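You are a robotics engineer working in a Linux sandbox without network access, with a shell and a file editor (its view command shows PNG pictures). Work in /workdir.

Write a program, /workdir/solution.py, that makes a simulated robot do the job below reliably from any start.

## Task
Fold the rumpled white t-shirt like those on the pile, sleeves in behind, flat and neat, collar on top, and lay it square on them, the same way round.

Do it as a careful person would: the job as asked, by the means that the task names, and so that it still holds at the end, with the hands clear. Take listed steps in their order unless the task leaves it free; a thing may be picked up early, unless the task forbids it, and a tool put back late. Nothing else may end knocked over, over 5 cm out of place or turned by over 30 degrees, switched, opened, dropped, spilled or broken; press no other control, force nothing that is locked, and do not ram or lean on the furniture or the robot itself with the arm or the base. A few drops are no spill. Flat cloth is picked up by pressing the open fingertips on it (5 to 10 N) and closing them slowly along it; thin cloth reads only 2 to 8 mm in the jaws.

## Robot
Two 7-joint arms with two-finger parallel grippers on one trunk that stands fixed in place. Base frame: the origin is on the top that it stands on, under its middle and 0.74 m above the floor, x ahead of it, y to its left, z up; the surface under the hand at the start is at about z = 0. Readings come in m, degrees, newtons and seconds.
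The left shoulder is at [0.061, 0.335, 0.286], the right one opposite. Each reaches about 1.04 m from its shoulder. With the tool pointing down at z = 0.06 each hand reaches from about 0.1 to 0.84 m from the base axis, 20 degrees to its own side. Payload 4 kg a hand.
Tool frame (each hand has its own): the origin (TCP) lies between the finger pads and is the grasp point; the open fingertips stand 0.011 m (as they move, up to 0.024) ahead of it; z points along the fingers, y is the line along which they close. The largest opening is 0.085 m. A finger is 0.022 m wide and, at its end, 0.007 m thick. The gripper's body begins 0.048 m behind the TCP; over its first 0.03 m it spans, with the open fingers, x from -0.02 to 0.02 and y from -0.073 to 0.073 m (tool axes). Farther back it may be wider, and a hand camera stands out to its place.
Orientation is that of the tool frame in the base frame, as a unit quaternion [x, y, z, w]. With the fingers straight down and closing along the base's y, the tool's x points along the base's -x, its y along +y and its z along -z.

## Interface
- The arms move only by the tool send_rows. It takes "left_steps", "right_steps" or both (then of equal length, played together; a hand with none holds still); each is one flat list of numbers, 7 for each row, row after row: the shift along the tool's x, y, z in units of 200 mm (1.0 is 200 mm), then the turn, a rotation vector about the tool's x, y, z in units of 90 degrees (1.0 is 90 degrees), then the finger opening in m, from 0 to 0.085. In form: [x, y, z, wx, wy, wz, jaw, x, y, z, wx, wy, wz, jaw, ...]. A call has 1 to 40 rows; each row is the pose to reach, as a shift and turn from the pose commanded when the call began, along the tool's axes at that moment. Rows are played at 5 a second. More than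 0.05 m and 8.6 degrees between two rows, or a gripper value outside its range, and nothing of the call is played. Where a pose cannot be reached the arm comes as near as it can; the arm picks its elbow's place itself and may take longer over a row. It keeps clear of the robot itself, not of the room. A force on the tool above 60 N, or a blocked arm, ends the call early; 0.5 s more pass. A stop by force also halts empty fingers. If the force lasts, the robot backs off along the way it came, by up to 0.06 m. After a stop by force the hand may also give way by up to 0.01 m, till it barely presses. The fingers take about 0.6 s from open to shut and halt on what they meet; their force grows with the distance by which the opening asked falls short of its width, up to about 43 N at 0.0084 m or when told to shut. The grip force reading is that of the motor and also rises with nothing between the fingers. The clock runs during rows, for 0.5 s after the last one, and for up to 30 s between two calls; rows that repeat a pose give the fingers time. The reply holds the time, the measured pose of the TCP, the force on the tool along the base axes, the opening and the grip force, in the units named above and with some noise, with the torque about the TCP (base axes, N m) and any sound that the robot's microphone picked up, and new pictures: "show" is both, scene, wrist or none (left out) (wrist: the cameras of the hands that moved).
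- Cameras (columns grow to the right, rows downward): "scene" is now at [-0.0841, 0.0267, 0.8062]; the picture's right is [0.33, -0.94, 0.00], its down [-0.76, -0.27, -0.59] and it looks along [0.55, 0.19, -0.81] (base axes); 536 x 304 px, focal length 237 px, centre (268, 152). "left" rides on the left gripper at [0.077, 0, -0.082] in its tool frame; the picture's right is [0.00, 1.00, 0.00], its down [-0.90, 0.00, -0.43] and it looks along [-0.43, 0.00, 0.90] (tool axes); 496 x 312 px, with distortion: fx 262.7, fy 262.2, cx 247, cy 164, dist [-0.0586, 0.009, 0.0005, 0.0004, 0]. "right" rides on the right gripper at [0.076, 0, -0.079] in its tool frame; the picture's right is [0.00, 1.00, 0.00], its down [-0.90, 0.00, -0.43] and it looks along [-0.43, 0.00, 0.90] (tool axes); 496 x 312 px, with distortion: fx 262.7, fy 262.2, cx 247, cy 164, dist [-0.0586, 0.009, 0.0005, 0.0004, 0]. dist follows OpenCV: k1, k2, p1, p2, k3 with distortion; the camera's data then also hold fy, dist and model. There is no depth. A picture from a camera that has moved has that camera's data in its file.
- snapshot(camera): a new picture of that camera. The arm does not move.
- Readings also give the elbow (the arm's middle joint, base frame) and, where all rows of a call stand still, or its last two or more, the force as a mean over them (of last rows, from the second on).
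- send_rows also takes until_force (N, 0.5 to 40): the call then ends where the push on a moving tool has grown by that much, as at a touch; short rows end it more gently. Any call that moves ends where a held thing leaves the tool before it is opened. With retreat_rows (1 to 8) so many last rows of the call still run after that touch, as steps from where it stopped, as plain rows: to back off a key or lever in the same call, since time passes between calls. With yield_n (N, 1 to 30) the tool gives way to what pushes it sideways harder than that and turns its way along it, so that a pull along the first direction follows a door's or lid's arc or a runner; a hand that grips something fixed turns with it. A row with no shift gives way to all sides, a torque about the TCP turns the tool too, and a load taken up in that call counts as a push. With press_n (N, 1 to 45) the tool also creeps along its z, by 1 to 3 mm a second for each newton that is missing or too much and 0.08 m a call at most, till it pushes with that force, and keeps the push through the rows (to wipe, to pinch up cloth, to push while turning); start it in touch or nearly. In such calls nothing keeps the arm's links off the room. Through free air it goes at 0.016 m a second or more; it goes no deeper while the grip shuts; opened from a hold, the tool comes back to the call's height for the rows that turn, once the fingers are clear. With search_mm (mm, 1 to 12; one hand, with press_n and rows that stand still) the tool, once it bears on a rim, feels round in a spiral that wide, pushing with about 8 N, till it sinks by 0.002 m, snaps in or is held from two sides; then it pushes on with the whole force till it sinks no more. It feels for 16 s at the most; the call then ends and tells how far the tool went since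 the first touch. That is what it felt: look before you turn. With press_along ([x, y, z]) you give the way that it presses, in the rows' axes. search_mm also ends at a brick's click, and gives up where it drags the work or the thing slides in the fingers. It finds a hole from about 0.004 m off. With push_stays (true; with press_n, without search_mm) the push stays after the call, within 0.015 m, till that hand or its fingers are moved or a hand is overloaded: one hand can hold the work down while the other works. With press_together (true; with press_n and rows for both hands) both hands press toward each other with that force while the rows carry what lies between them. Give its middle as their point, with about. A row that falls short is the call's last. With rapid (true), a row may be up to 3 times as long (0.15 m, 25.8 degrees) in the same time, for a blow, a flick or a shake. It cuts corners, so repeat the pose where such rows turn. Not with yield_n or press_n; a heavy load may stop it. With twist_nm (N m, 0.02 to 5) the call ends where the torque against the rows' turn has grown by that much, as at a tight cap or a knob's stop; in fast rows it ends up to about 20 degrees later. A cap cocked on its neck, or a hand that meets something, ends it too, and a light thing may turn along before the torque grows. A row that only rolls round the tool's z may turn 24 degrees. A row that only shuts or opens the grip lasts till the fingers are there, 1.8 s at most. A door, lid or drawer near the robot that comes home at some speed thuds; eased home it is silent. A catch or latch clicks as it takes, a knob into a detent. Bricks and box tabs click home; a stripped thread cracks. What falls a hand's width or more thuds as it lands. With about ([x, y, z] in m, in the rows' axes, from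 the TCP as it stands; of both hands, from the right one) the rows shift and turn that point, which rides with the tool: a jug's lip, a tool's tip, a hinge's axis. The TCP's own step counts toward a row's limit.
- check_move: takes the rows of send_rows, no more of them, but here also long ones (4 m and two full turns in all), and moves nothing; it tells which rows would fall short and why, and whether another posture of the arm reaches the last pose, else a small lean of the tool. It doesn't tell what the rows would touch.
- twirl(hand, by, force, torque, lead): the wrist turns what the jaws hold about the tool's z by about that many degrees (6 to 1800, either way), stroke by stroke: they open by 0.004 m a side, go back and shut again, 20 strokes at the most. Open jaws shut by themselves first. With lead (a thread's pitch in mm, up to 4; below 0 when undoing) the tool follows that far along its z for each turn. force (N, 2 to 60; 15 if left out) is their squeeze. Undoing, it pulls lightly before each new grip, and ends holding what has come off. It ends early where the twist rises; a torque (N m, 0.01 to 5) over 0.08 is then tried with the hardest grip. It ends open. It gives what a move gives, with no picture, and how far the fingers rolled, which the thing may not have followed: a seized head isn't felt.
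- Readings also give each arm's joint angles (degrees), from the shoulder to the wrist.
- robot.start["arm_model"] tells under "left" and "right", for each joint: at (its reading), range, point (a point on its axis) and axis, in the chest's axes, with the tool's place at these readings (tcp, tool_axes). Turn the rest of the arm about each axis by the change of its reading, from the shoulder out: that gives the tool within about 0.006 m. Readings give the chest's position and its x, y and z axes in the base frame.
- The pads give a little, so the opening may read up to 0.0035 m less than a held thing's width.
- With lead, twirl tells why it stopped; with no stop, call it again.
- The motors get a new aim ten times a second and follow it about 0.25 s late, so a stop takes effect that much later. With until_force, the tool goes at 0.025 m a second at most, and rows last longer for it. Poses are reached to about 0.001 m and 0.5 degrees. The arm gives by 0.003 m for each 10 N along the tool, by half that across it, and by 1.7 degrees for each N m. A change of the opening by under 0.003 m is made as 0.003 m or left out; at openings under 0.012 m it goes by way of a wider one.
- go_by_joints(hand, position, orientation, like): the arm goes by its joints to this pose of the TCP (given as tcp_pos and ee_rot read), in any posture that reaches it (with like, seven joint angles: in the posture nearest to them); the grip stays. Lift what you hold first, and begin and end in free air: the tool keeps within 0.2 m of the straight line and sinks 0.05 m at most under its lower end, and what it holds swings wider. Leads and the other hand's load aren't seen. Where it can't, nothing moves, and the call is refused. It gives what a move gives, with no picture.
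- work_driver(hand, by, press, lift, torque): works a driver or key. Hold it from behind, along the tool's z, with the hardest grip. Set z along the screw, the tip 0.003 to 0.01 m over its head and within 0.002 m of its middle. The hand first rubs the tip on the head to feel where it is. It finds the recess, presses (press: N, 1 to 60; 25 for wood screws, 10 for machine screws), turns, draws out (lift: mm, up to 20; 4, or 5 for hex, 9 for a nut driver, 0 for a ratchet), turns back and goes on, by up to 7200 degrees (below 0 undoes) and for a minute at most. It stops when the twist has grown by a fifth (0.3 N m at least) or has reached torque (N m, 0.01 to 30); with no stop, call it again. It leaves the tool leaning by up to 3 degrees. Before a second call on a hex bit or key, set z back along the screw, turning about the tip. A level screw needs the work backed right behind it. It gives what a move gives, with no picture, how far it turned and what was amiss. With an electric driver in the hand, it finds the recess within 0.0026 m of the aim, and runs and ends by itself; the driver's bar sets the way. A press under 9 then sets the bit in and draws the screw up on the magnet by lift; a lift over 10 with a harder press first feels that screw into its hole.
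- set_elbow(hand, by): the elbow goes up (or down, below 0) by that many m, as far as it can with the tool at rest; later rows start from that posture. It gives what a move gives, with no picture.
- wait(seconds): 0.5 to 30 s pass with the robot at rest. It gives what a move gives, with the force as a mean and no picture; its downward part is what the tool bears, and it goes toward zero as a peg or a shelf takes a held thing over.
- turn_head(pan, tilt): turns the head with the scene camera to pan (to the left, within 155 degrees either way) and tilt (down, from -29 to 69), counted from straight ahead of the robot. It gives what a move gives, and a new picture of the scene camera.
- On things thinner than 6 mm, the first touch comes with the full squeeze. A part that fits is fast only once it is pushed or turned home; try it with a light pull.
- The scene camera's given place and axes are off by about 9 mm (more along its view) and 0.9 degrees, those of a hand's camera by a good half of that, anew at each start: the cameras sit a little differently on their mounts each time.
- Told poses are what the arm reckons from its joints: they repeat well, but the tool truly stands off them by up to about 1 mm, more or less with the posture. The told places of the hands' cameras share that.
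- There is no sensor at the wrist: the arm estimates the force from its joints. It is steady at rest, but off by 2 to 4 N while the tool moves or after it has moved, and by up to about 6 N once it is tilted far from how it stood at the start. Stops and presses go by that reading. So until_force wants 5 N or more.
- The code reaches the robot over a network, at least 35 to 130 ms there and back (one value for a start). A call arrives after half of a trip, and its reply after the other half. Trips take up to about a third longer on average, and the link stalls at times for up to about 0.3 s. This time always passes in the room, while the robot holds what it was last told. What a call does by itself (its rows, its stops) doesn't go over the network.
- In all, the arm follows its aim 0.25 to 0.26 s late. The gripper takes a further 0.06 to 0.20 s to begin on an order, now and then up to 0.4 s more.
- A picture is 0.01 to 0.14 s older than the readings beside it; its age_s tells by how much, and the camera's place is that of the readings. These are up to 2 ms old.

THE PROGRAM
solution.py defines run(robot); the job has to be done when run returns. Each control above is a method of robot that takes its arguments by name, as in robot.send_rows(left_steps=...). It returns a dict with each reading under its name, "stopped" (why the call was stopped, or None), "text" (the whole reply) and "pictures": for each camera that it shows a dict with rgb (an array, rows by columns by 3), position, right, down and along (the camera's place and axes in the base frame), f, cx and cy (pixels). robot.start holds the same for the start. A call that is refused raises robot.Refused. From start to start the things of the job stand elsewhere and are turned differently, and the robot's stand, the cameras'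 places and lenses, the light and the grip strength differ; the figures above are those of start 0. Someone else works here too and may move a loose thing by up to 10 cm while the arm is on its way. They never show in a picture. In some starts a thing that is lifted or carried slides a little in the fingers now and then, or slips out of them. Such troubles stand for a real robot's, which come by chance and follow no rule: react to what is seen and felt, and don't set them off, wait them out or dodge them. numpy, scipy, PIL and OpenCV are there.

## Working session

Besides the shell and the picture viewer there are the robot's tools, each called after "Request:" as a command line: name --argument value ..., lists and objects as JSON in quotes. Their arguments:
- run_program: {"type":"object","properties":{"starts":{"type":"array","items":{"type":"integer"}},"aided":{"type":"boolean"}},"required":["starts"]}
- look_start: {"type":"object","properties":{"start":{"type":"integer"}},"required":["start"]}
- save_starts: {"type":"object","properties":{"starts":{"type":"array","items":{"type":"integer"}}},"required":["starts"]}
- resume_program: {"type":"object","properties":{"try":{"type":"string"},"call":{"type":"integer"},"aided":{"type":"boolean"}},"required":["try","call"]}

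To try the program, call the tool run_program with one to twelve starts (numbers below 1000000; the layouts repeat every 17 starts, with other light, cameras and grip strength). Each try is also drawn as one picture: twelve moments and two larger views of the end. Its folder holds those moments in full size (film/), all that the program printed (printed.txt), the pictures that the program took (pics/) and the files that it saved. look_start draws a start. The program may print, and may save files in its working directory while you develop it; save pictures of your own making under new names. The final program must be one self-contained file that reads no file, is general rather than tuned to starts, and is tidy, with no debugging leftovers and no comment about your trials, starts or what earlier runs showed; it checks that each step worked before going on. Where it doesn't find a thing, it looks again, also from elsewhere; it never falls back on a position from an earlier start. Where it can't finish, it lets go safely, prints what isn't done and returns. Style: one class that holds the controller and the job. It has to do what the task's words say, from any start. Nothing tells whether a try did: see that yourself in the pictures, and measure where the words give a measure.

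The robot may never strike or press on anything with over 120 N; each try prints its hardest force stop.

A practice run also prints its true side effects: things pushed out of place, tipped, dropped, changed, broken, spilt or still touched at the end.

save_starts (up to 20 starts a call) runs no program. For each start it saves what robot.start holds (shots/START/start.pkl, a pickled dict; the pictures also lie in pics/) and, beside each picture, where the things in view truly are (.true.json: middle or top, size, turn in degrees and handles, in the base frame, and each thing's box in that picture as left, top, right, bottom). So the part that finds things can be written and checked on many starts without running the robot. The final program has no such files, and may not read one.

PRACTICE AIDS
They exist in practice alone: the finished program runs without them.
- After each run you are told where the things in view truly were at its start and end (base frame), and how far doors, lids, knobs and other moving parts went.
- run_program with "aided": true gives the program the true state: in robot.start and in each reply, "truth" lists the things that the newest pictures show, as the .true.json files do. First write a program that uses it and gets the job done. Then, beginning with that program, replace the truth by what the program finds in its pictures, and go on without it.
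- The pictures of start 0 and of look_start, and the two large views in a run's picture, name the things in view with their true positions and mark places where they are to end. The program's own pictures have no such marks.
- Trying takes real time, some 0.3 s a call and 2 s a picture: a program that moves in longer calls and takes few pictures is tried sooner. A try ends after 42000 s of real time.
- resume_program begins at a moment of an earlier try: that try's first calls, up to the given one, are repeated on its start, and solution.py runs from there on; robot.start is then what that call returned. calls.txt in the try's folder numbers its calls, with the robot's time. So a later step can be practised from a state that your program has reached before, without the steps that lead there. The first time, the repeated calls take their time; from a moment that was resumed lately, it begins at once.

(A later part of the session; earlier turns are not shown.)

```bash
cd /workdir && cat dev.py && cat solution.py && cat tools/e.py && cat tools/mockall.sh && ls tools
```

```text
import sys,os,time,pickle,inspect,traceback
from job import *
import job
def draw(j,view,fit=None,dist=None,pts=(),half=0.33,txt='',centre=None):
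    im=(view.rgb*(0.35+0.65*view.seen[...,None])).astype('u1')
    if fit is not None:
        loc=(view.cells-fit.origin)/fit.way
        d=dist(loc,*fit.rest); im[np.abs(d)<0.0013]=(255,0,0)
    for h in pts: im[np.abs(view.cells-h)<0.005]=(0,0,255)
    c=((view.centre if centre is None else centre)-view.cells[0,0])/CELL; n=int(half/CELL)
    im=cv2.getRectSubPix(im,(2*n,2*n),(float(round(c.imag)),float(round(c.real))))[::-1,::-1].copy()
    cv2.putText(im,txt,(2,12),0,0.4,(255,255,0),1); return im
def c2(z): return f'({z.real:.3f},{z.imag:.3f})'
def deg(w): return int(round(np.degrees(np.angle(w))))
def callers(n=4):
    f=sys._getframe(1); out=[]
    while f and len(out)<n:
        if f.f_code.co_filename.endswith('job.py') and not f.f_code.co_name.startswith('<'): out.append(f.f_code.co_name)
        f=f.f_back
    return out
class Logged:
    def __init__(s,r,dev): s.r,s.dev,s.start,s.Refused,s.n=r,dev,r.start,r.Refused,0
    def __getattr__(s,name):
        def f(**k):
            t=time.time(); s.n+=1
            try: n=getattr(s.r,name)(**k)
            except s.Refused as e: print('  REFUSED',name,e,np.round(k.get('position',[]),2),np.round(k.get('like',[]))); raise
            if name=='check_move':
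                if 'every row' not in n['text']: print('  CHECK',n['text'][:300])
                return n
            rows=max([len(v)//7 for a,v in k.items() if a.endswith('_steps')]+[0])
            l=f"[{s.n}] t={n['time_s']:.1f} real={time.time()-t:.0f} {name if name!='send_rows' else rows} {'<'.join(callers())}"+(f" STOP={n['stopped']}" if n['stopped'] else '')
            for h in HANDS:
                if h+'_steps' in k or k.get('hand')==h:
                    l+=f"\n     {h[0]} {np.round(n[h+'_tcp_pos'],3).tolist()} F{n[h+'_contact_force']} w{n[h+'_grip_width']} g{n[h+'_grip_force']} q{np.round(n[h+'_joint angles']).astype(int).tolist()}"
                    if 'like' in k and np.abs(np.array(k['like'])-n[h+'_joint angles']).max()>5: l+=f" UNLIKE {np.round(k['like']).astype(int).tolist()}"
            for x in n['text'].split('\n'):
                if 'reach' in x or 'sound' in x.lower() or 'left the' in x: l+='\n   !! '+x
            print(l); s.last=n
            if s.dev.budget and n['time_s']>s.dev.budget or time.time()-s.dev.t0>s.dev.real_budget: raise TimeoutError
            return n
        return f
class Dev(ShirtFolder):
    more=[]; dry=False; strict=False; mock=False; fake=None; budget=None; real_budget=1e9; shape='D'; face=1; pic=0; save=True
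    def __init__(s,robot):
        s.t0=time.time(); super().__init__(Logged(robot,s)); s.costs=[]
    def keep(s,tag,im):
        s.pic+=1
        if s.save: cv2.imwrite(f'v{s.pic:02d}_{tag}.png',im[...,::-1])
    def truth(s):
        for t in s.now.get('truth') or []:
            if 'white' in t['name']: print('   TRUE',{k:v for k,v in t.items() if k not in('name','box')})
    def find_table(s):
        super().find_table(); print('edges',[(deg(n),round(float(d),3),bool(w)) for n,d,w in s.edges])
    def refine_edges(s,*a):
        old=list(s.edges); super().refine_edges(*a)
        if any(abs(x[1]-y[1])>0.011 for x,y in zip(old,s.edges)): print('edges',[(deg(n),round(float(d),3),bool(w)) for n,d,w in s.edges])
    def box_in_view(s,*a):
        b=super().box_in_view(*a); who=callers(2)
        print('box' if s.loaded else 'pilebox',who,b and f'{c2(b.centre)} {deg(b.way)} {b.length:.3f}x{b.width:.3f} z {a[2]:.3f} fill {b.fill:.2f}',[(t['centre'],t['yaw']) for t in s.now.get('truth') or [] if 'yaw' in t])
        if b and s.loaded and s.save and not s.dry:
            s.truth(); s.dump(); s.shoot('on'); s.keep('load',draw(s,s.view,SimpleNamespace(origin=0,way=1,rest=[]),lambda at:box_distance(at,s.pile),half=0.2))
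        return b
    def measure_pile(s,c):
        r=super().measure_pile(c); b=s.pile
        if r: print(f'pile {c2(b.centre)} {deg(b.way)} {b.length:.3f}x{b.width:.3f} top {b.top:.3f}')
        return r
    def feel_pile(s):
        t=s.pile.top; super().feel_pile(); print(f'FELT {t:.3f} -> {s.pile.top:.4f}')
    def calibrate(s,h,t):
        super().calibrate(h,t); print('CALIB',h,np.round(s.camera_shifts.get(h,[9]),4))
    def dump(s):
        v=s.view; pickle.dump((v.cells[0,0],v.rgb.astype('u1'),np.packbits(v.mask),np.packbits(v.seen),np.packbits(v.ink),np.packbits(v.free)),open(f'look{s.robot.n:03d}.pkl','wb'))
    def slide_pile(s,goal,*a):
        print('SLIDE',c2(s.pile.centre),'->',c2(goal),'loaded',s.loaded); r=super().slide_pile(goal,*a); print('SLID',r,c2(s.pile.centre),deg(s.pile.way)); return r
    def approach(s,ch,o):
        if o>0.08: print('PUSH',ch.hands,f'cost {ch.cost:.1f}',[(c2(place(p)),int(np.degrees(dot(place(p[4:]),1j*ch.inward[0])))) for p in ch.poses[0][[1,3]]])
        super().approach(ch,o)
    def overhang(s):
        r=super().overhang(); print('OVERHANG',np.round(r,3).tolist()); return r
    def packet(s,*a):
        b=super().packet(*a); s.last_packet=b; return b
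    def plan_carrying(s,p,centre,way,level):
        s.carry_args=(centre,np.broadcast_to(way,len(centre)),level); return super().plan_carrying(p,centre,way,level)
    def square_up(s,p):
        if s.strict: return super().square_up(p)
        for mode in s.more+[None]:
            with s.recovering():
                s.overhang(); pile=s.pile
                if s.save and not s.dry:
                    h=list(s.now['pictures'])[0]; keep=s.view; out=unit(pile.centre-BASE[h])
                    off=min((0.17j*out,-0.17j*out),key=lambda o:abs(pile.centre+o-0.35))
                    s.watch(pile.centre+off,0.33,[h]); s.shoot('obl'); s.view=keep
                if not mode: break
                s.MODE=mode; p=s.box_round(s.view,s.view.mask,pile.way); p.front,p.level=p.way,pile.top; p.width=min(p.width,0.2)
                print('AGAIN',mode); s.carry(p,s.choose(s.plan_carrying(p,np.array([pile.centre]),pile.way,pile.top)))
    def carry(s,p,ch):
        print('CARRY',s.MODE,'collar up' if dot(p.front,p.way)>0 else 'collar down'); super().carry(p,ch)
    def run(s):
        super().run()
        if s.loaded and not s.dry: s.inspect()
    def look(s,*a):
        v=super().look(*a); print('LOOK',c2(v.centre),f'area {v.mask.sum()*CELL**2:.3f} cut {len(v.cut)}'); s.truth(); s.view=v
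        if s.save and not s.dry: s.dump()
        return v
    def flaws(s,v,sh):
        r=super().flaws(v,sh); t=f'flat m{sh.match:.2f} e{sh.miss*1e3:.1f} '+' '.join(f'{k[:3]}{x:.1f}' for k,x in r.items()); print(t,c2(sh.origin),deg(sh.way))
        if 'shape' not in r: s.keep('flat',draw(s,v,sh,s.pattern_distance,txt=t))
        return r
    def recognise(s,v):
        s.fit=f=super().recognise(v); print(f'crease m{f.match:.2f} e{f.miss*1e3:.1f}',np.round(f.rest,2)); return f
    def plan_laying(s,v,pairs,wanted):
        f=s.fit; t=' '.join(p.name+('-up' if dot(p.front,p.inward)>0 else '-down') for p in pairs); print('pairs',t)
        if pairs: s.keep('pair',draw(s,v,f,lambda at,a,d:s.creased_distance(at,np.exp(1j*a),d),[h for p in pairs for h in p.held],txt=f'm{f.match:.2f} '+t))
        s.pairs=pairs; r=super().plan_laying(v,pairs,wanted)
        if r: print('laid by',r.name,'drag',r.drag,'cost',r.cost.round(1),'best folding place cost',s.folding_places[2].min().round(2))
        return r
    def refit(s,v,sh,side):
        f=super().refit(v,sh,side); t=f'sides {f.reach[1]:.3f} {f.reach[-1]:.3f} m{f.match:.2f} {deg(f.way/sh.way)} {c2((f.origin-sh.origin)/sh.way)}'; print(t,c2(f.origin))
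        s.keep('side',draw(s,v,f,lambda at,a:np.max([s.pattern_distance(at),at.imag-f.reach[1],-at.imag-f.reach[-1]],axis=0),txt=t)); return f
    def box_round(s,v,m,*a):
        b=super().box_round(v,m,*a); who=callers(1)[0]
        if who in('packet',):
            t=f'{b.length:.3f}x{b.width:.3f} fill {b.fill:.2f}'; print('packet',t,c2(b.centre),deg(b.way))
            s.keep(who,draw(s,v,SimpleNamespace(origin=0,way=1,rest=[]),lambda at:box_distance(at,b),txt=t,centre=b.centre))
        return b
    def inspect(s):
        s.pile_has_moved(); c=s.pile.centre; h=min(HANDS,key=lambda h:abs(place(s.pose_of(h))-c)); out=unit(c-BASE[h])
        for i,(off,z) in enumerate(((0,0.3),(0.2j,0.3),(-0.2j,0.3))):
            with s.recovering():
                if s.room(c+off*out,False)>-0.15: s.watch(c+off*out,z,[h]); s.shoot(f'side{i}')
        with s.recovering():
            e=pose(c-out*0.3,0.17,np.angle(out),out*np.radians(72),0.085); q=s.follow(h,s.posture(h,e),np.array([e,e]))[-1]
            if s.strain(h,q,e)[0]<6: s.travel({h:q,OTHER[h]:s.parking(OTHER[h],q[None],c)[0]}); s.move({h:[s.pose_of(h)]},'wrist'); s.shoot('low')
            s.watch(c,0.42,[h])
    def shoot(s,tag):
        for h in s.now['pictures']: p=s.picture(h); s.keep('end_'+tag,np.asarray(p['rgb'])); pickle.dump((p,vars(s.pile)),open(f'v{s.pic:02d}_end_{tag}.pkl','wb'))
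    def top_view(s,cam,cells,*a,**k):
        v=super().top_view(cam,cells,*a,**k)
        if s.dry and s.fake and cam!='scene' and not {'find_pile','measure_pile','box_in_view','check_walls','calibrate'}&set(callers()):
            v.cloth,v.ink=s.fake(cells); v.rgb[v.cloth]=220
        return v
    def holds(s,h):
        return (s.jaw[h]==0) if s.dry else super().holds(h)
    def still_there(s,*a):
        r=super().still_there(*a)
        if not r: print('   not there!')
        return r or s.dry
    def audit(s,Q):
        n=max(len(q) for q in Q.values()); Q={h:Q[h] if h in Q else np.tile(s.joints(h),(n,1)) for h in HANDS}
        (a,A),(b,B)=(s.strain(h,Q[h]) for h in HANDS); c=s.clash(A[:,None],B[:,None])[:,0,0]
        if max(a.max(),b.max(),c.max())>1.5:
            print(f'   audit {callers(3)}: left {a.max():.1f}@{a.argmax()} right {b.max():.1f}@{b.argmax()} clash {c.max():.1f}@{c.argmax()} of {len(a)}')
        s.costs.append(max(a.max(),b.max(),c.max()))
    def route(s,goals):
        moves=super().route(goals); keep=s.now; s.now=dict(keep)
        for h,q in moves:
            s.audit({h:np.linspace(s.joints(h),q,25)}); s.now[h+'_joint angles']=np.degrees(q)
        s.now=keep; return moves
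    def move(s,ways,show=None,step=0.044):
        rows=s.rows_through(ways,0.044); s.audit({h:s.follow(h,s.joints(h),r) for h,r in rows.items()})
        if s.dry and not s.mock and 'push_pile' not in callers():
            ways={h:[changed(p,z=max(p[2],0.1)) for p in w] for h,w in ways.items()}
        super().move(ways,show,step)
    def handle(s,ch,*a,**k):
        who=callers(1)[0].replace('spread_out','lay_face_down'); s.chosen=ch
        print('HANDLE',who,f'cost {ch.cost:.1f} total {ch.total:.1f}',{str(h):[c2(place(w[0])),int(np.degrees(abs(place(w[1][4:])))),c2(place(w[-3])),int(np.degrees(w[-1][3]-w[0][3])),int(np.degrees(abs(place(w[-3][4:]))))] for h,w in zip(ch.hands,ch.poses)})
        if who in('draw_out','open_up'): s.keep(who,draw(s,s.view,pts=place(ch.poses[:,0]),txt=f'{who} c{ch.cost:.1f}'))
        super().handle(ch,*a,**k); s.faked=(who,ch)
        if not s.dry: return
        ends=place(ch.poses[:,-3]); go=unit(np.mean(ends-place(ch.poses[:,-4])))
        ink=lambda l:(np.abs(l-0.27)<0.05)
        if who=='draw_out':
            g=ends[0]+0.03*go; s.fake=lambda at:((lambda l:(l.real>0)&(l.real<0.48)&(np.abs(l.imag)<np.minimum(np.minimum(l.real,0.48-l.real)*0.9+0.015,0.07)))((at-(g-0.48*go))/go),at.real>9)
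        elif who=='open_up':
            A,B=(0.29+0.22j,0.02-0.135j) if s.shape=='D' else (0.30+0.21j,0.30-0.21j)
            n=1j*unit(A-B); n=n if (n.real<0)==(s.shape=='D') else -n; off=dot(A-MIDDLE,n)+0.01
            w=go/n; o=ends.mean()-w*(A+B)/2
            s.fake=lambda at:(s.creased_distance((at-o)/w,n,off)<0,ink((at-o)/w-(0.03 if s.shape=='D' else -0.04))&(s.face>0))
        elif who=='lay_face_down':
            sh=any(p.name=='shoulders' and abs(p.held.mean()-place(ch.poses[:,0]).mean())<0.01 for p in s.pairs)
            w=go if sh else -go; o=ends.mean()-w*(0.389-BITE if sh else BITE); s.lim={1:1,-1:1}; s.span=[-1,1]; s.o,s.w=o,w
            s.fake=lambda at:((lambda l:(s.pattern_distance(l)<0)&(l.imag<s.lim[1])&(-l.imag<s.lim[-1])&(l.real>s.span[0])&(l.real<s.span[1]))((at-o)/w),at.real>9)
        elif who in('fold_sides','fold_in_half'):
            d=go/s.w
            if abs(d.imag)>0.7: s.lim[-int(np.sign(d.imag))]=0.093
            else: s.span=[0.205,1] if d.real>0 else [-1,0.215]
        elif who=='carry':
            c,w,level=s.carry_args; b=SimpleNamespace(centre=c[ch.index],way=w[ch.index],length=0.22,width=0.185)
            s.fake=lambda at:(box_distance(at,b)<0,at.real>9)
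def main(robot,cls=Dev,**kw):
    sys.stdout=open('log.txt','w',buffering=1); print(kw)
    d=cls(robot); d.__dict__.update(kw)
    try: d.run(); print('END')
    except TimeoutError: print('BUDGET')
    except Exception: print(traceback.format_exc())
    return d
import sys,os
sys.path.insert(0,'/workdir')
def run(robot):
    import dev
    k=int(os.getcwd().split('start')[-1])
    if k in (260,264,267,258): kw=dict(SENSE_BIAS=8,MODE='end',more=['sides','corners'])
    elif k in (277,281,257): kw=dict(SENSE_BIAS=-8,MODE='sides',more=['corners','end'])
    elif k in (294,266,263): kw=dict(SENSE_BIAS=-8,MODE='corners',more=['sides','end'])
    else: kw=dict(SENSE_BIAS=-8,MODE='end',more=['sides','corners'])
    dev.main(robot,real_budget=7000,strict=False,**kw)
class Ed:
    def __init__(s,f): s.f=f; s.s=open(f).read()
    def rep(s,a,b,n=1):
        assert s.s.count(a)>=1,a
        assert n is None or s.s.count(a)==n,(s.s.count(a),a)
        s.s=s.s.replace(a,b)
    def between(s,a,b,new):
        i=s.s.index(a); j=s.s.index(b,i); s.s=s.s[:i]+new+s.s[j:]
    def save(s): open(s.f,'w').write(s.s)
#!/bin/bash
cd /workdir; export OMP_NUM_THREADS=1 OPENBLAS_NUM_THREADS=1
python3 -u tools/mock.py ${3:-7,4,1,2,3,5,6,0,8} "$1" "${2:-dict()}" > view/mockA.txt 2>&1 &
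python3 -u tools/mock.py ${4:-10,16,11,12,13,14,15,9} "$1" "${2:-dict()}" > view/mockB.txt 2>&1; wait
cat view/mockA.txt view/mockB.txt | grep -v audit | sed "s/[(',]//g; s/)/,/g" | cut -c1-220 | uniq -c | sed 's/^ *1 //'
__pycache__
a1.py
a2.py
big.py
col.py
col2.py
col3.py
col4.py
col5.py
cover.py
cuffs.py
e.py
edges.pkl
grips.py
hmap.py
hover.py
ik.py
kin.py
landings.py
layouts.pkl
ld.py
looks.py
mklay.py
mock.py
mockall.sh
mont.py
pk.py
pushes.py
refused.py
replay.py
rp.py
sheet.py
strips.py
summ.py
sv.py
t1.py
t_fit.py
t_flat.py
t_flaws.py
t_pile.py
t_table.py
times.py
top.py
top2.py
why.py
whyplace.py
```

```bash
cd /workdir && ls runs/020_start284 | tr '\n' ' ' | cut -c1-1500; echo; cat tools/rp.py; cat tools/sheet.py; cat tools/pk.py; cat tools/strips.py
```

```text
calls.txt film film.png log.txt look027.pkl look048.pkl look058.pkl look066.pkl look077.pkl look090.pkl look104.pkl look116.pkl look127.pkl look136.pkl look148.pkl look171.pkl look182.pkl look193.pkl look209.pkl look213.pkl look221.pkl pics printed.txt solution.py v01_draw_out.png v02_draw_out.png v03_open_up.png v04_pair.png v05_flat.png v06_pair.png v07_flat.png v08_pair.png v09_flat.png v10_side.png v11_side.png v12_packet.png v13_packet.png v14_end_on.pkl v14_end_on.png v15_load.png v16_end_obl.pkl v16_end_obl.png v17_end_on.pkl v17_end_on.png v18_load.png v19_end_obl.pkl v19_end_obl.png v20_end_on.pkl v20_end_on.png v21_load.png v22_end_obl.pkl v22_end_obl.png v23_end_on.pkl v23_end_on.png v24_load.png v25_end_on.pkl v25_end_on.png v26_load.png 

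import sys,pickle,re,glob; sys.path[:0]=['/workdir','/workdir/tools']
from job import *; import dev; from dev import c2,deg,draw
from looks import loadlook
class Refused(Exception): pass
def folder(run,k):
    log=open(f'runs/{run}_start{k}/log.txt').read()
    j=ShirtFolder(SimpleNamespace(start=pickle.load(open(f'shots/{k%17}/start.pkl','rb')),Refused=Refused))
    j.edges=[(np.exp(1j*np.radians(a)),d,w) for a,d,w in eval(re.findall(r'^edges (.*)',log,re.M)[-1])]
    x,y,a,l,w,t=map(float,re.findall(r'^pile \((\S+),(\S+)\) (\S+) (\S+)x(\S+) top (\S+)',log,re.M)[-1])
    j.pile=SimpleNamespace(centre=complex(x,y),way=np.exp(1j*np.radians(a)),length=l,width=w,top=t); return j
def view_of(j,run,k,n):
    o,rgb,m,s,i,fr=loadlook(f'runs/{run}_start{k}/look{n:03d}.pkl'); st=np.arange(len(m))*CELL
    v=SimpleNamespace(cells=o+st[:,None]+1j*st,rgb=rgb.astype('f4'),seen=s,visible=s,ink=i,free=fr,cloth=m); return j.outlined(v,m)
def all_looks(run):
    for d in sorted(glob.glob(f'runs/{run}_*')):
        k=int(d.split('start')[1]); log=open(d+'/log.txt').read().split('\nLOOK ')[1:]
        for f,l in zip(sorted(glob.glob(d+'/look*.pkl')),log):
            tr=re.search(r"TRUE (.*)",l); yield k,int(f[-7:-4]),eval(tr[1]) if tr else None,l
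import sys,glob,cv2,numpy as np,os
# sheet.py out scale cols files...
out,sc,cols=sys.argv[1],float(sys.argv[2]),int(sys.argv[3]); T=[]
for f in sys.argv[4:]:
    im=cv2.imread(f)
    if im is None: continue
    im=cv2.resize(im,None,fx=sc,fy=sc,interpolation=cv2.INTER_AREA if sc<1 else cv2.INTER_CUBIC)
    cv2.putText(im,f.replace('runs/','').replace('pics/','').replace('start','').replace('.png',''),(3,12),0,0.42,(0,0,255),1); T.append(im)
H=max(t.shape[0] for t in T); W=max(t.shape[1] for t in T)
T=[cv2.copyMakeBorder(t,0,H-t.shape[0],0,W-t.shape[1],0) for t in T]
while len(T)%cols: T.append(T[0]*0)
cv2.imwrite(out,np.vstack([np.hstack(T[i:i+cols]) for i in range(0,len(T),cols)]))
import sys,re,ast,numpy as np
run=sys.argv[1]
import glob
for d in sorted(glob.glob(f'runs/{run}_start*')):
    k=d.split('start')[1]
    if len(sys.argv)>2 and k not in sys.argv[2].split(','): continue
    L=open(d+'/log.txt').read().split('\n'); T=None; box=None
    def loc(T,c,w):
        f=lambda p:(lambda z:f'({z.real*100:.1f},{z.imag*100:.1f},{p[2]*100:.1f})')((complex(p[0],p[1])-c)/w)
        return 'hem '+f(T['own_corners'][0])+f(T['own_corners'][1])+' sl '+f(T['own_corners'][2])+f(T['own_corners'][3])+' neck '+f(T['neck'])+f" top {T['top_z']} open {T['lies_open']}"
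    P=None; pend=None
    for l in L:
        if l.startswith('   TRUE'):
            T=ast.literal_eval(l[8:])
            if pend: print(k,'  load',loc(T,*pend)); pend=None
        m=re.match(r'packet (\S+) fill (\S+) \((\S+),(\S+)\) (\S+)',l)
        if m: P=(l,complex(float(m[3]),float(m[4])),np.exp(1j*np.radians(float(m[5]))),T)
        if l.startswith('CARRY') and P: print(k,P[0][:28],l[6:],loc(P[3],P[1],P[2])); P=None
        if l.startswith('box') and 'overhang' in l:
            t=re.findall(r'\(\[(\S+), (\S+), (\S+)\], (\S+)\)',l); t=max(t,key=lambda x:float(x[2])) if t else None
            if t: pend=(complex(float(t[0]),float(t[1])),np.exp(1j*np.radians(float(t[3])+90)))
import sys; sys.path[:0]=['/workdir/tools']
from rp import *
# strips.py run : flat, one side, strip, packet in the shirt's frame
T=[]; rows={}
for k,n,tr,l in all_looks(sys.argv[1]):
    if len(sys.argv)>2 and str(k) not in sys.argv[2:]: continue
    r=rows.setdefault(k,dict(ims=[],fr=None,done=False))
    m=re.search(r'^flat .* \((\S+),(\S+)\) (\S+)$',l,re.M)
    if m and 'HANDLE fold_sides' in l: r['fr']=complex(float(m[1]),float(m[2])),np.exp(1j*np.radians(float(m[3]))); r['ims']=[]; r['done']=False
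    elif not r['fr'] or r['done']: continue
    j=folder(sys.argv[1],k); v=view_of(j,sys.argv[1],k,n); o,w=r['fr']
    hw=0.26 if not r['ims'] else 0.14 if ('fold_in_half' in l or 'packet' in l) else 0.26
    loc=np.arange(0.46,-0.05,-0.0016)[:,None]+1j*np.arange(hw,-hw,-0.0016)
    g=np.median(v.rgb[v.mask].max(-1))
    im=np.stack([sample(v.rgb[...,c],v.cells,o+w*loc) for c in range(3)],-1); im=np.clip((im*(200/g)-60)*1.35,0,255).astype('u1')
    for y in(-0.092,0.092): im[::4,np.abs(loc[0].imag-y).argmin()]=(255,0,0)
    cv2.putText(im,f'{k}:{n}',(2,11),0,0.4,(255,255,0),1); r['ims'].append(im)
    if re.search('^packet',l,re.M): r['done']=True
R=[np.hstack(r['ims'][:1]+r['ims'][-2:]) for r in rows.values() if len(r['ims'])>2]
W=max(r.shape[1] for r in R); R=[cv2.copyMakeBorder(r,0,0,0,W-r.shape[1],0) for r in R]
while len(R)%2: R.append(R[0]*0)
cv2.imwrite('view/s.png',np.vstack([np.hstack(R[i:i+2]) for i in range(0,len(R),2)])[...,::-1])
```

```bash
cd /workdir && cat tools/mock.py; cat tools/summ.py; cat start0/pics/000_scene.true.json 2>/dev/null | head -50
```

```text
import sys,pickle,time,json,io,contextlib; sys.path[:0]=['/workdir','/workdir/tools']
from dev import *
class Refused(Exception): pass
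class Mock:
    Refused=Refused
    def __init__(s,k):
        s.start=pickle.load(open(f'shots/{k}/start.pkl','rb')); s.s=dict(s.start); s.active=0
    def reply(s,show=()):
        d=dict(s.s); d['pictures']={}
        for h in show:
            R=Rotation.from_quat(d[h+'_ee_rot']); p=dict(s.start['pictures'][h])
            p.update(rgb=np.zeros((312,496,3),'u1')+np.array([200,166,125],'u1'),position=d[h+'_tcp_pos']+R.apply([0.077,0,-0.082]),right=R.apply([0,1,0]),down=R.apply([-0.902,0,-0.4315]),along=R.apply([-0.4315,0,0.902])); d['pictures'][h]=p
        return d
    def setq(s,h,q):
        P,_,T=s.dev.chain(h,q); s.s[h+'_joint angles']=np.degrees(q); s.s[h+'_tcp_pos']=P[7]; s.s[h+'_ee_rot']=Rotation.from_matrix(T).as_quat(); s.s[h+'_elbow']=P[3]
    def go_by_joints(s,hand,position,orientation,like):
        s.s['time_s']+=1+np.abs(np.array(like)-s.s[hand+'_joint angles']).max()/21.5; s.setq(hand,np.radians(like)); return s.reply()
    def check_move(s,**k):
        assert all(len(v)<=280 for v in k.values()); return {'text':'every row is in reach'}
    def send_rows(s,show=None,**k):
        hs=[]
        for h in HANDS:
            if h+'_steps' not in k: continue
            r=np.array(k[h+'_steps']).reshape(-1,7); hs.append(h); assert 1<=len(r)<=40
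            R=Rotation.from_quat(s.s[h+'_ee_rot']); P=np.vstack([np.zeros(3),r[:,:3]*0.2]); Q=Rotation.from_rotvec(np.vstack([np.zeros(3),r[:,3:6]*np.pi/2]))
            assert np.linalg.norm(np.diff(P,axis=0),axis=1).max()<0.05 and np.degrees((Q[:-1].inv()*Q[1:]).magnitude()).max()<8.6,'row too long'
            assert r[:,6].min()>=0 and r[:,6].max()<=0.085
            p0=np.array(s.s[h+'_tcp_pos'])
            ps=[ShirtFolder.pose_of(SimpleNamespace(now={h+'_tcp_pos':p0+R.apply(a),h+'_ee_rot':(R*q).as_quat()},jaw={h:0}),h) for a,q in zip(P[1:],Q[1:])]
            s.setq(h,s.dev.follow(h,np.radians(s.s[h+'_joint angles']),np.array(ps+ps[-1:]*2))[-1])
            s.s[h+'_grip_width']=r[-1,6]; s.s[h+'_grip_force']=30
        s.s['time_s']+=len(r)*0.2+0.6
        if any(np.array(v)[6::7].min()==0 for v in k.values()): s.active+=len(r)*0.2+0.6
        return s.reply(hs if show else ())
class M(Dev):
    dry=mock=True; save=False
    fault=0
    def survey(s): pass
    def box_in_view(s,hand,centre,z,way=None):
        cells=grid(centre,0.35); m=box_distance(cells,s.pile)<0
        if s.fault and 'overhang' in callers(): m|=box_distance(cells-0.02j*s.pile.way,s.pile)<0; s.fault-=1
        v=SimpleNamespace(cells=cells,seen=m|True,free=m|True,z=z,with_pile=False,rgb=np.zeros(m.shape+(3,))); s.view=s.outlined(v,m); s.piles.append(SimpleNamespace(**vars(s.pile)))
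        return s.box_round(v,m,way)
def setup(k,**kw):
    r=Mock(k); d=M(r); r.dev=d; d.__dict__.update(kw); L=pickle.load(open('tools/layouts.pkl','rb'))[k]
    d.edges=list(L['edges']); d.pile=SimpleNamespace(**L['pile']); c=L['heap']; d.last_seen=c; d.piles=[]; d.strict=True
    d.fake=lambda at:((np.abs((at-c).real)<0.09)&(np.abs((at-c).imag)<0.1),at.real>9); return r,d
def plot(d,k,shapes):
    cells=grid(0.35,0.75,0.005); im=np.zeros(cells.shape+(3,),'u1')+60; im[d.room(cells)>0]=(200,166,125)
    for f,col in shapes:
        m=f(cells)[0]; im[m&~grown(m,-1)]=col
    for b in d.piles:
        m=box_distance(cells,b)<0; im[m&~grown(m,-1)]=(255,255,255)
    im=im[::-1,::-1].copy(); cv2.putText(im,k,(2,12),0,0.45,(255,255,0),1); return im
if __name__=='__main__':
    T=[]; ks=[int(x) for x in sys.argv[1].split(',')]
    for k in ks:
        for shape,face in eval(sys.argv[2]):
            r,d=setup(k,shape=shape,face=face,**(eval(sys.argv[3]) if len(sys.argv)>3 else {})); shapes=[]; orig=d.look
            def look(*a):
                f=d.fake; m=f(grid(0.35,0.75,0.005)); shapes.append((lambda c,m=m:m,[(0,0,0),(0,0,255),(255,0,0),(0,120,0),(0,120,0),(0,120,0)][min(len(shapes),5)])); return orig(*a)
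            d.look=look; d.real_budget=130; t=time.time(); b=io.StringIO()
            with contextlib.redirect_stdout(b):
                try: d.run()
                except Exception: print('TRACE',traceback.format_exc())
            open(f'view/mock{k}{shape}{face}.txt','w').write(b.getvalue())
            print('costs',__import__('re').findall(r'(?:HANDLE \w*?|)(\w{4}) (?:\S+ |)cost ([\d.]+)','\n'.join(l for l in b.getvalue().split('\n') if l[:4] in('HAND','PUSH')))); print(f'== {k} {shape} {face} cpu {time.time()-t:.0f} sim {r.s["time_s"]:.0f} active {r.active:.0f} carries {b.getvalue().count("HANDLE")} max {max(d.costs):.1f}')
            for l in b.getvalue().split('\n'):
                if any(x in l for x in ('again','over:','not done')) or ('audit' in l and max(float(x.split('@')[0].split()[-1]) for x in __import__('re').findall(r' [\d.]+@',l))>7): print('  ',l)
            if 'TRACE' in b.getvalue(): print('\n'.join(b.getvalue().split('TRACE')[1].split('\n')[-9:])); sys.exit()
            T.append(plot(d,f'{k} {shape} {face}',shapes[:3]+shapes[-1:]))
    while len(T)%6: T.append(T[0]*0)
    cv2.imwrite(f'view/m{ks[0]}.png',np.vstack([np.hstack(T[i:i+6]) for i in range(0,len(T),6)])[...,::-1])
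import sys,re,glob
for d in sorted(glob.glob(f'runs/{sys.argv[1]}_*')):
    if len(sys.argv)>2 and d.split('start')[1] not in sys.argv[2:]: continue
    out=[]
    for l in open(d+'/log.txt'):
        l=l.strip()
        if l.startswith('HANDLE'): out.append(l.split()[1][:4].upper()+l.split()[3])
        elif l.startswith('crease'): out.append('c'+l.split()[1][2:])
        elif l.startswith('flat') and 'sha' not in l: out.append('FLAT('+' '.join(l.split()[3:7])+')')
        elif l.startswith('laid by'): out.append(l.split()[2][:3]+l.split()[4][1:])
        elif l.startswith('box'): out.append('<'+l[:26]+'>')
        elif l.startswith('pairs'): out.append('['+l[6:].replace('shoulders','sh')+']')
        elif l.startswith(('trying','starting','not done','letting','Traceback','BUDGET','END','INSPECT','sides','REFUSED','!!','CHECK')): out.append('<'+l[:70].replace('trying again: ','')+'>')
        elif 'STOP=' in l: out.append('<'+l[l.index('STOP='):][:50]+'>')
    print(d[5:],' '.join(out))
```

```bash
cd /workdir && python3 tools/sheet.py view/s.png 1.0 4 runs/020_start284/v09_flat.png runs/020_start284/v11_side.png runs/020_start284/v13_packet.png runs/020_start284/v15_load.png runs/020_start284/v14_end_on.png runs/020_start284/v16_end_obl.png $(ls runs/020_start257/v*_end_on.png | head -1) $(ls runs/020_start257/v*_end_obl.png | head -1) $(ls runs/020_start265/v*_end_on.png | head -1) $(ls runs/020_start265/v*_end_obl.png | head -1) $(ls runs/020_start294/v*_end_on.png | head -1) $(ls runs/020_start294/v*_end_obl.png | head -1)
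```

```text
(no output)
```

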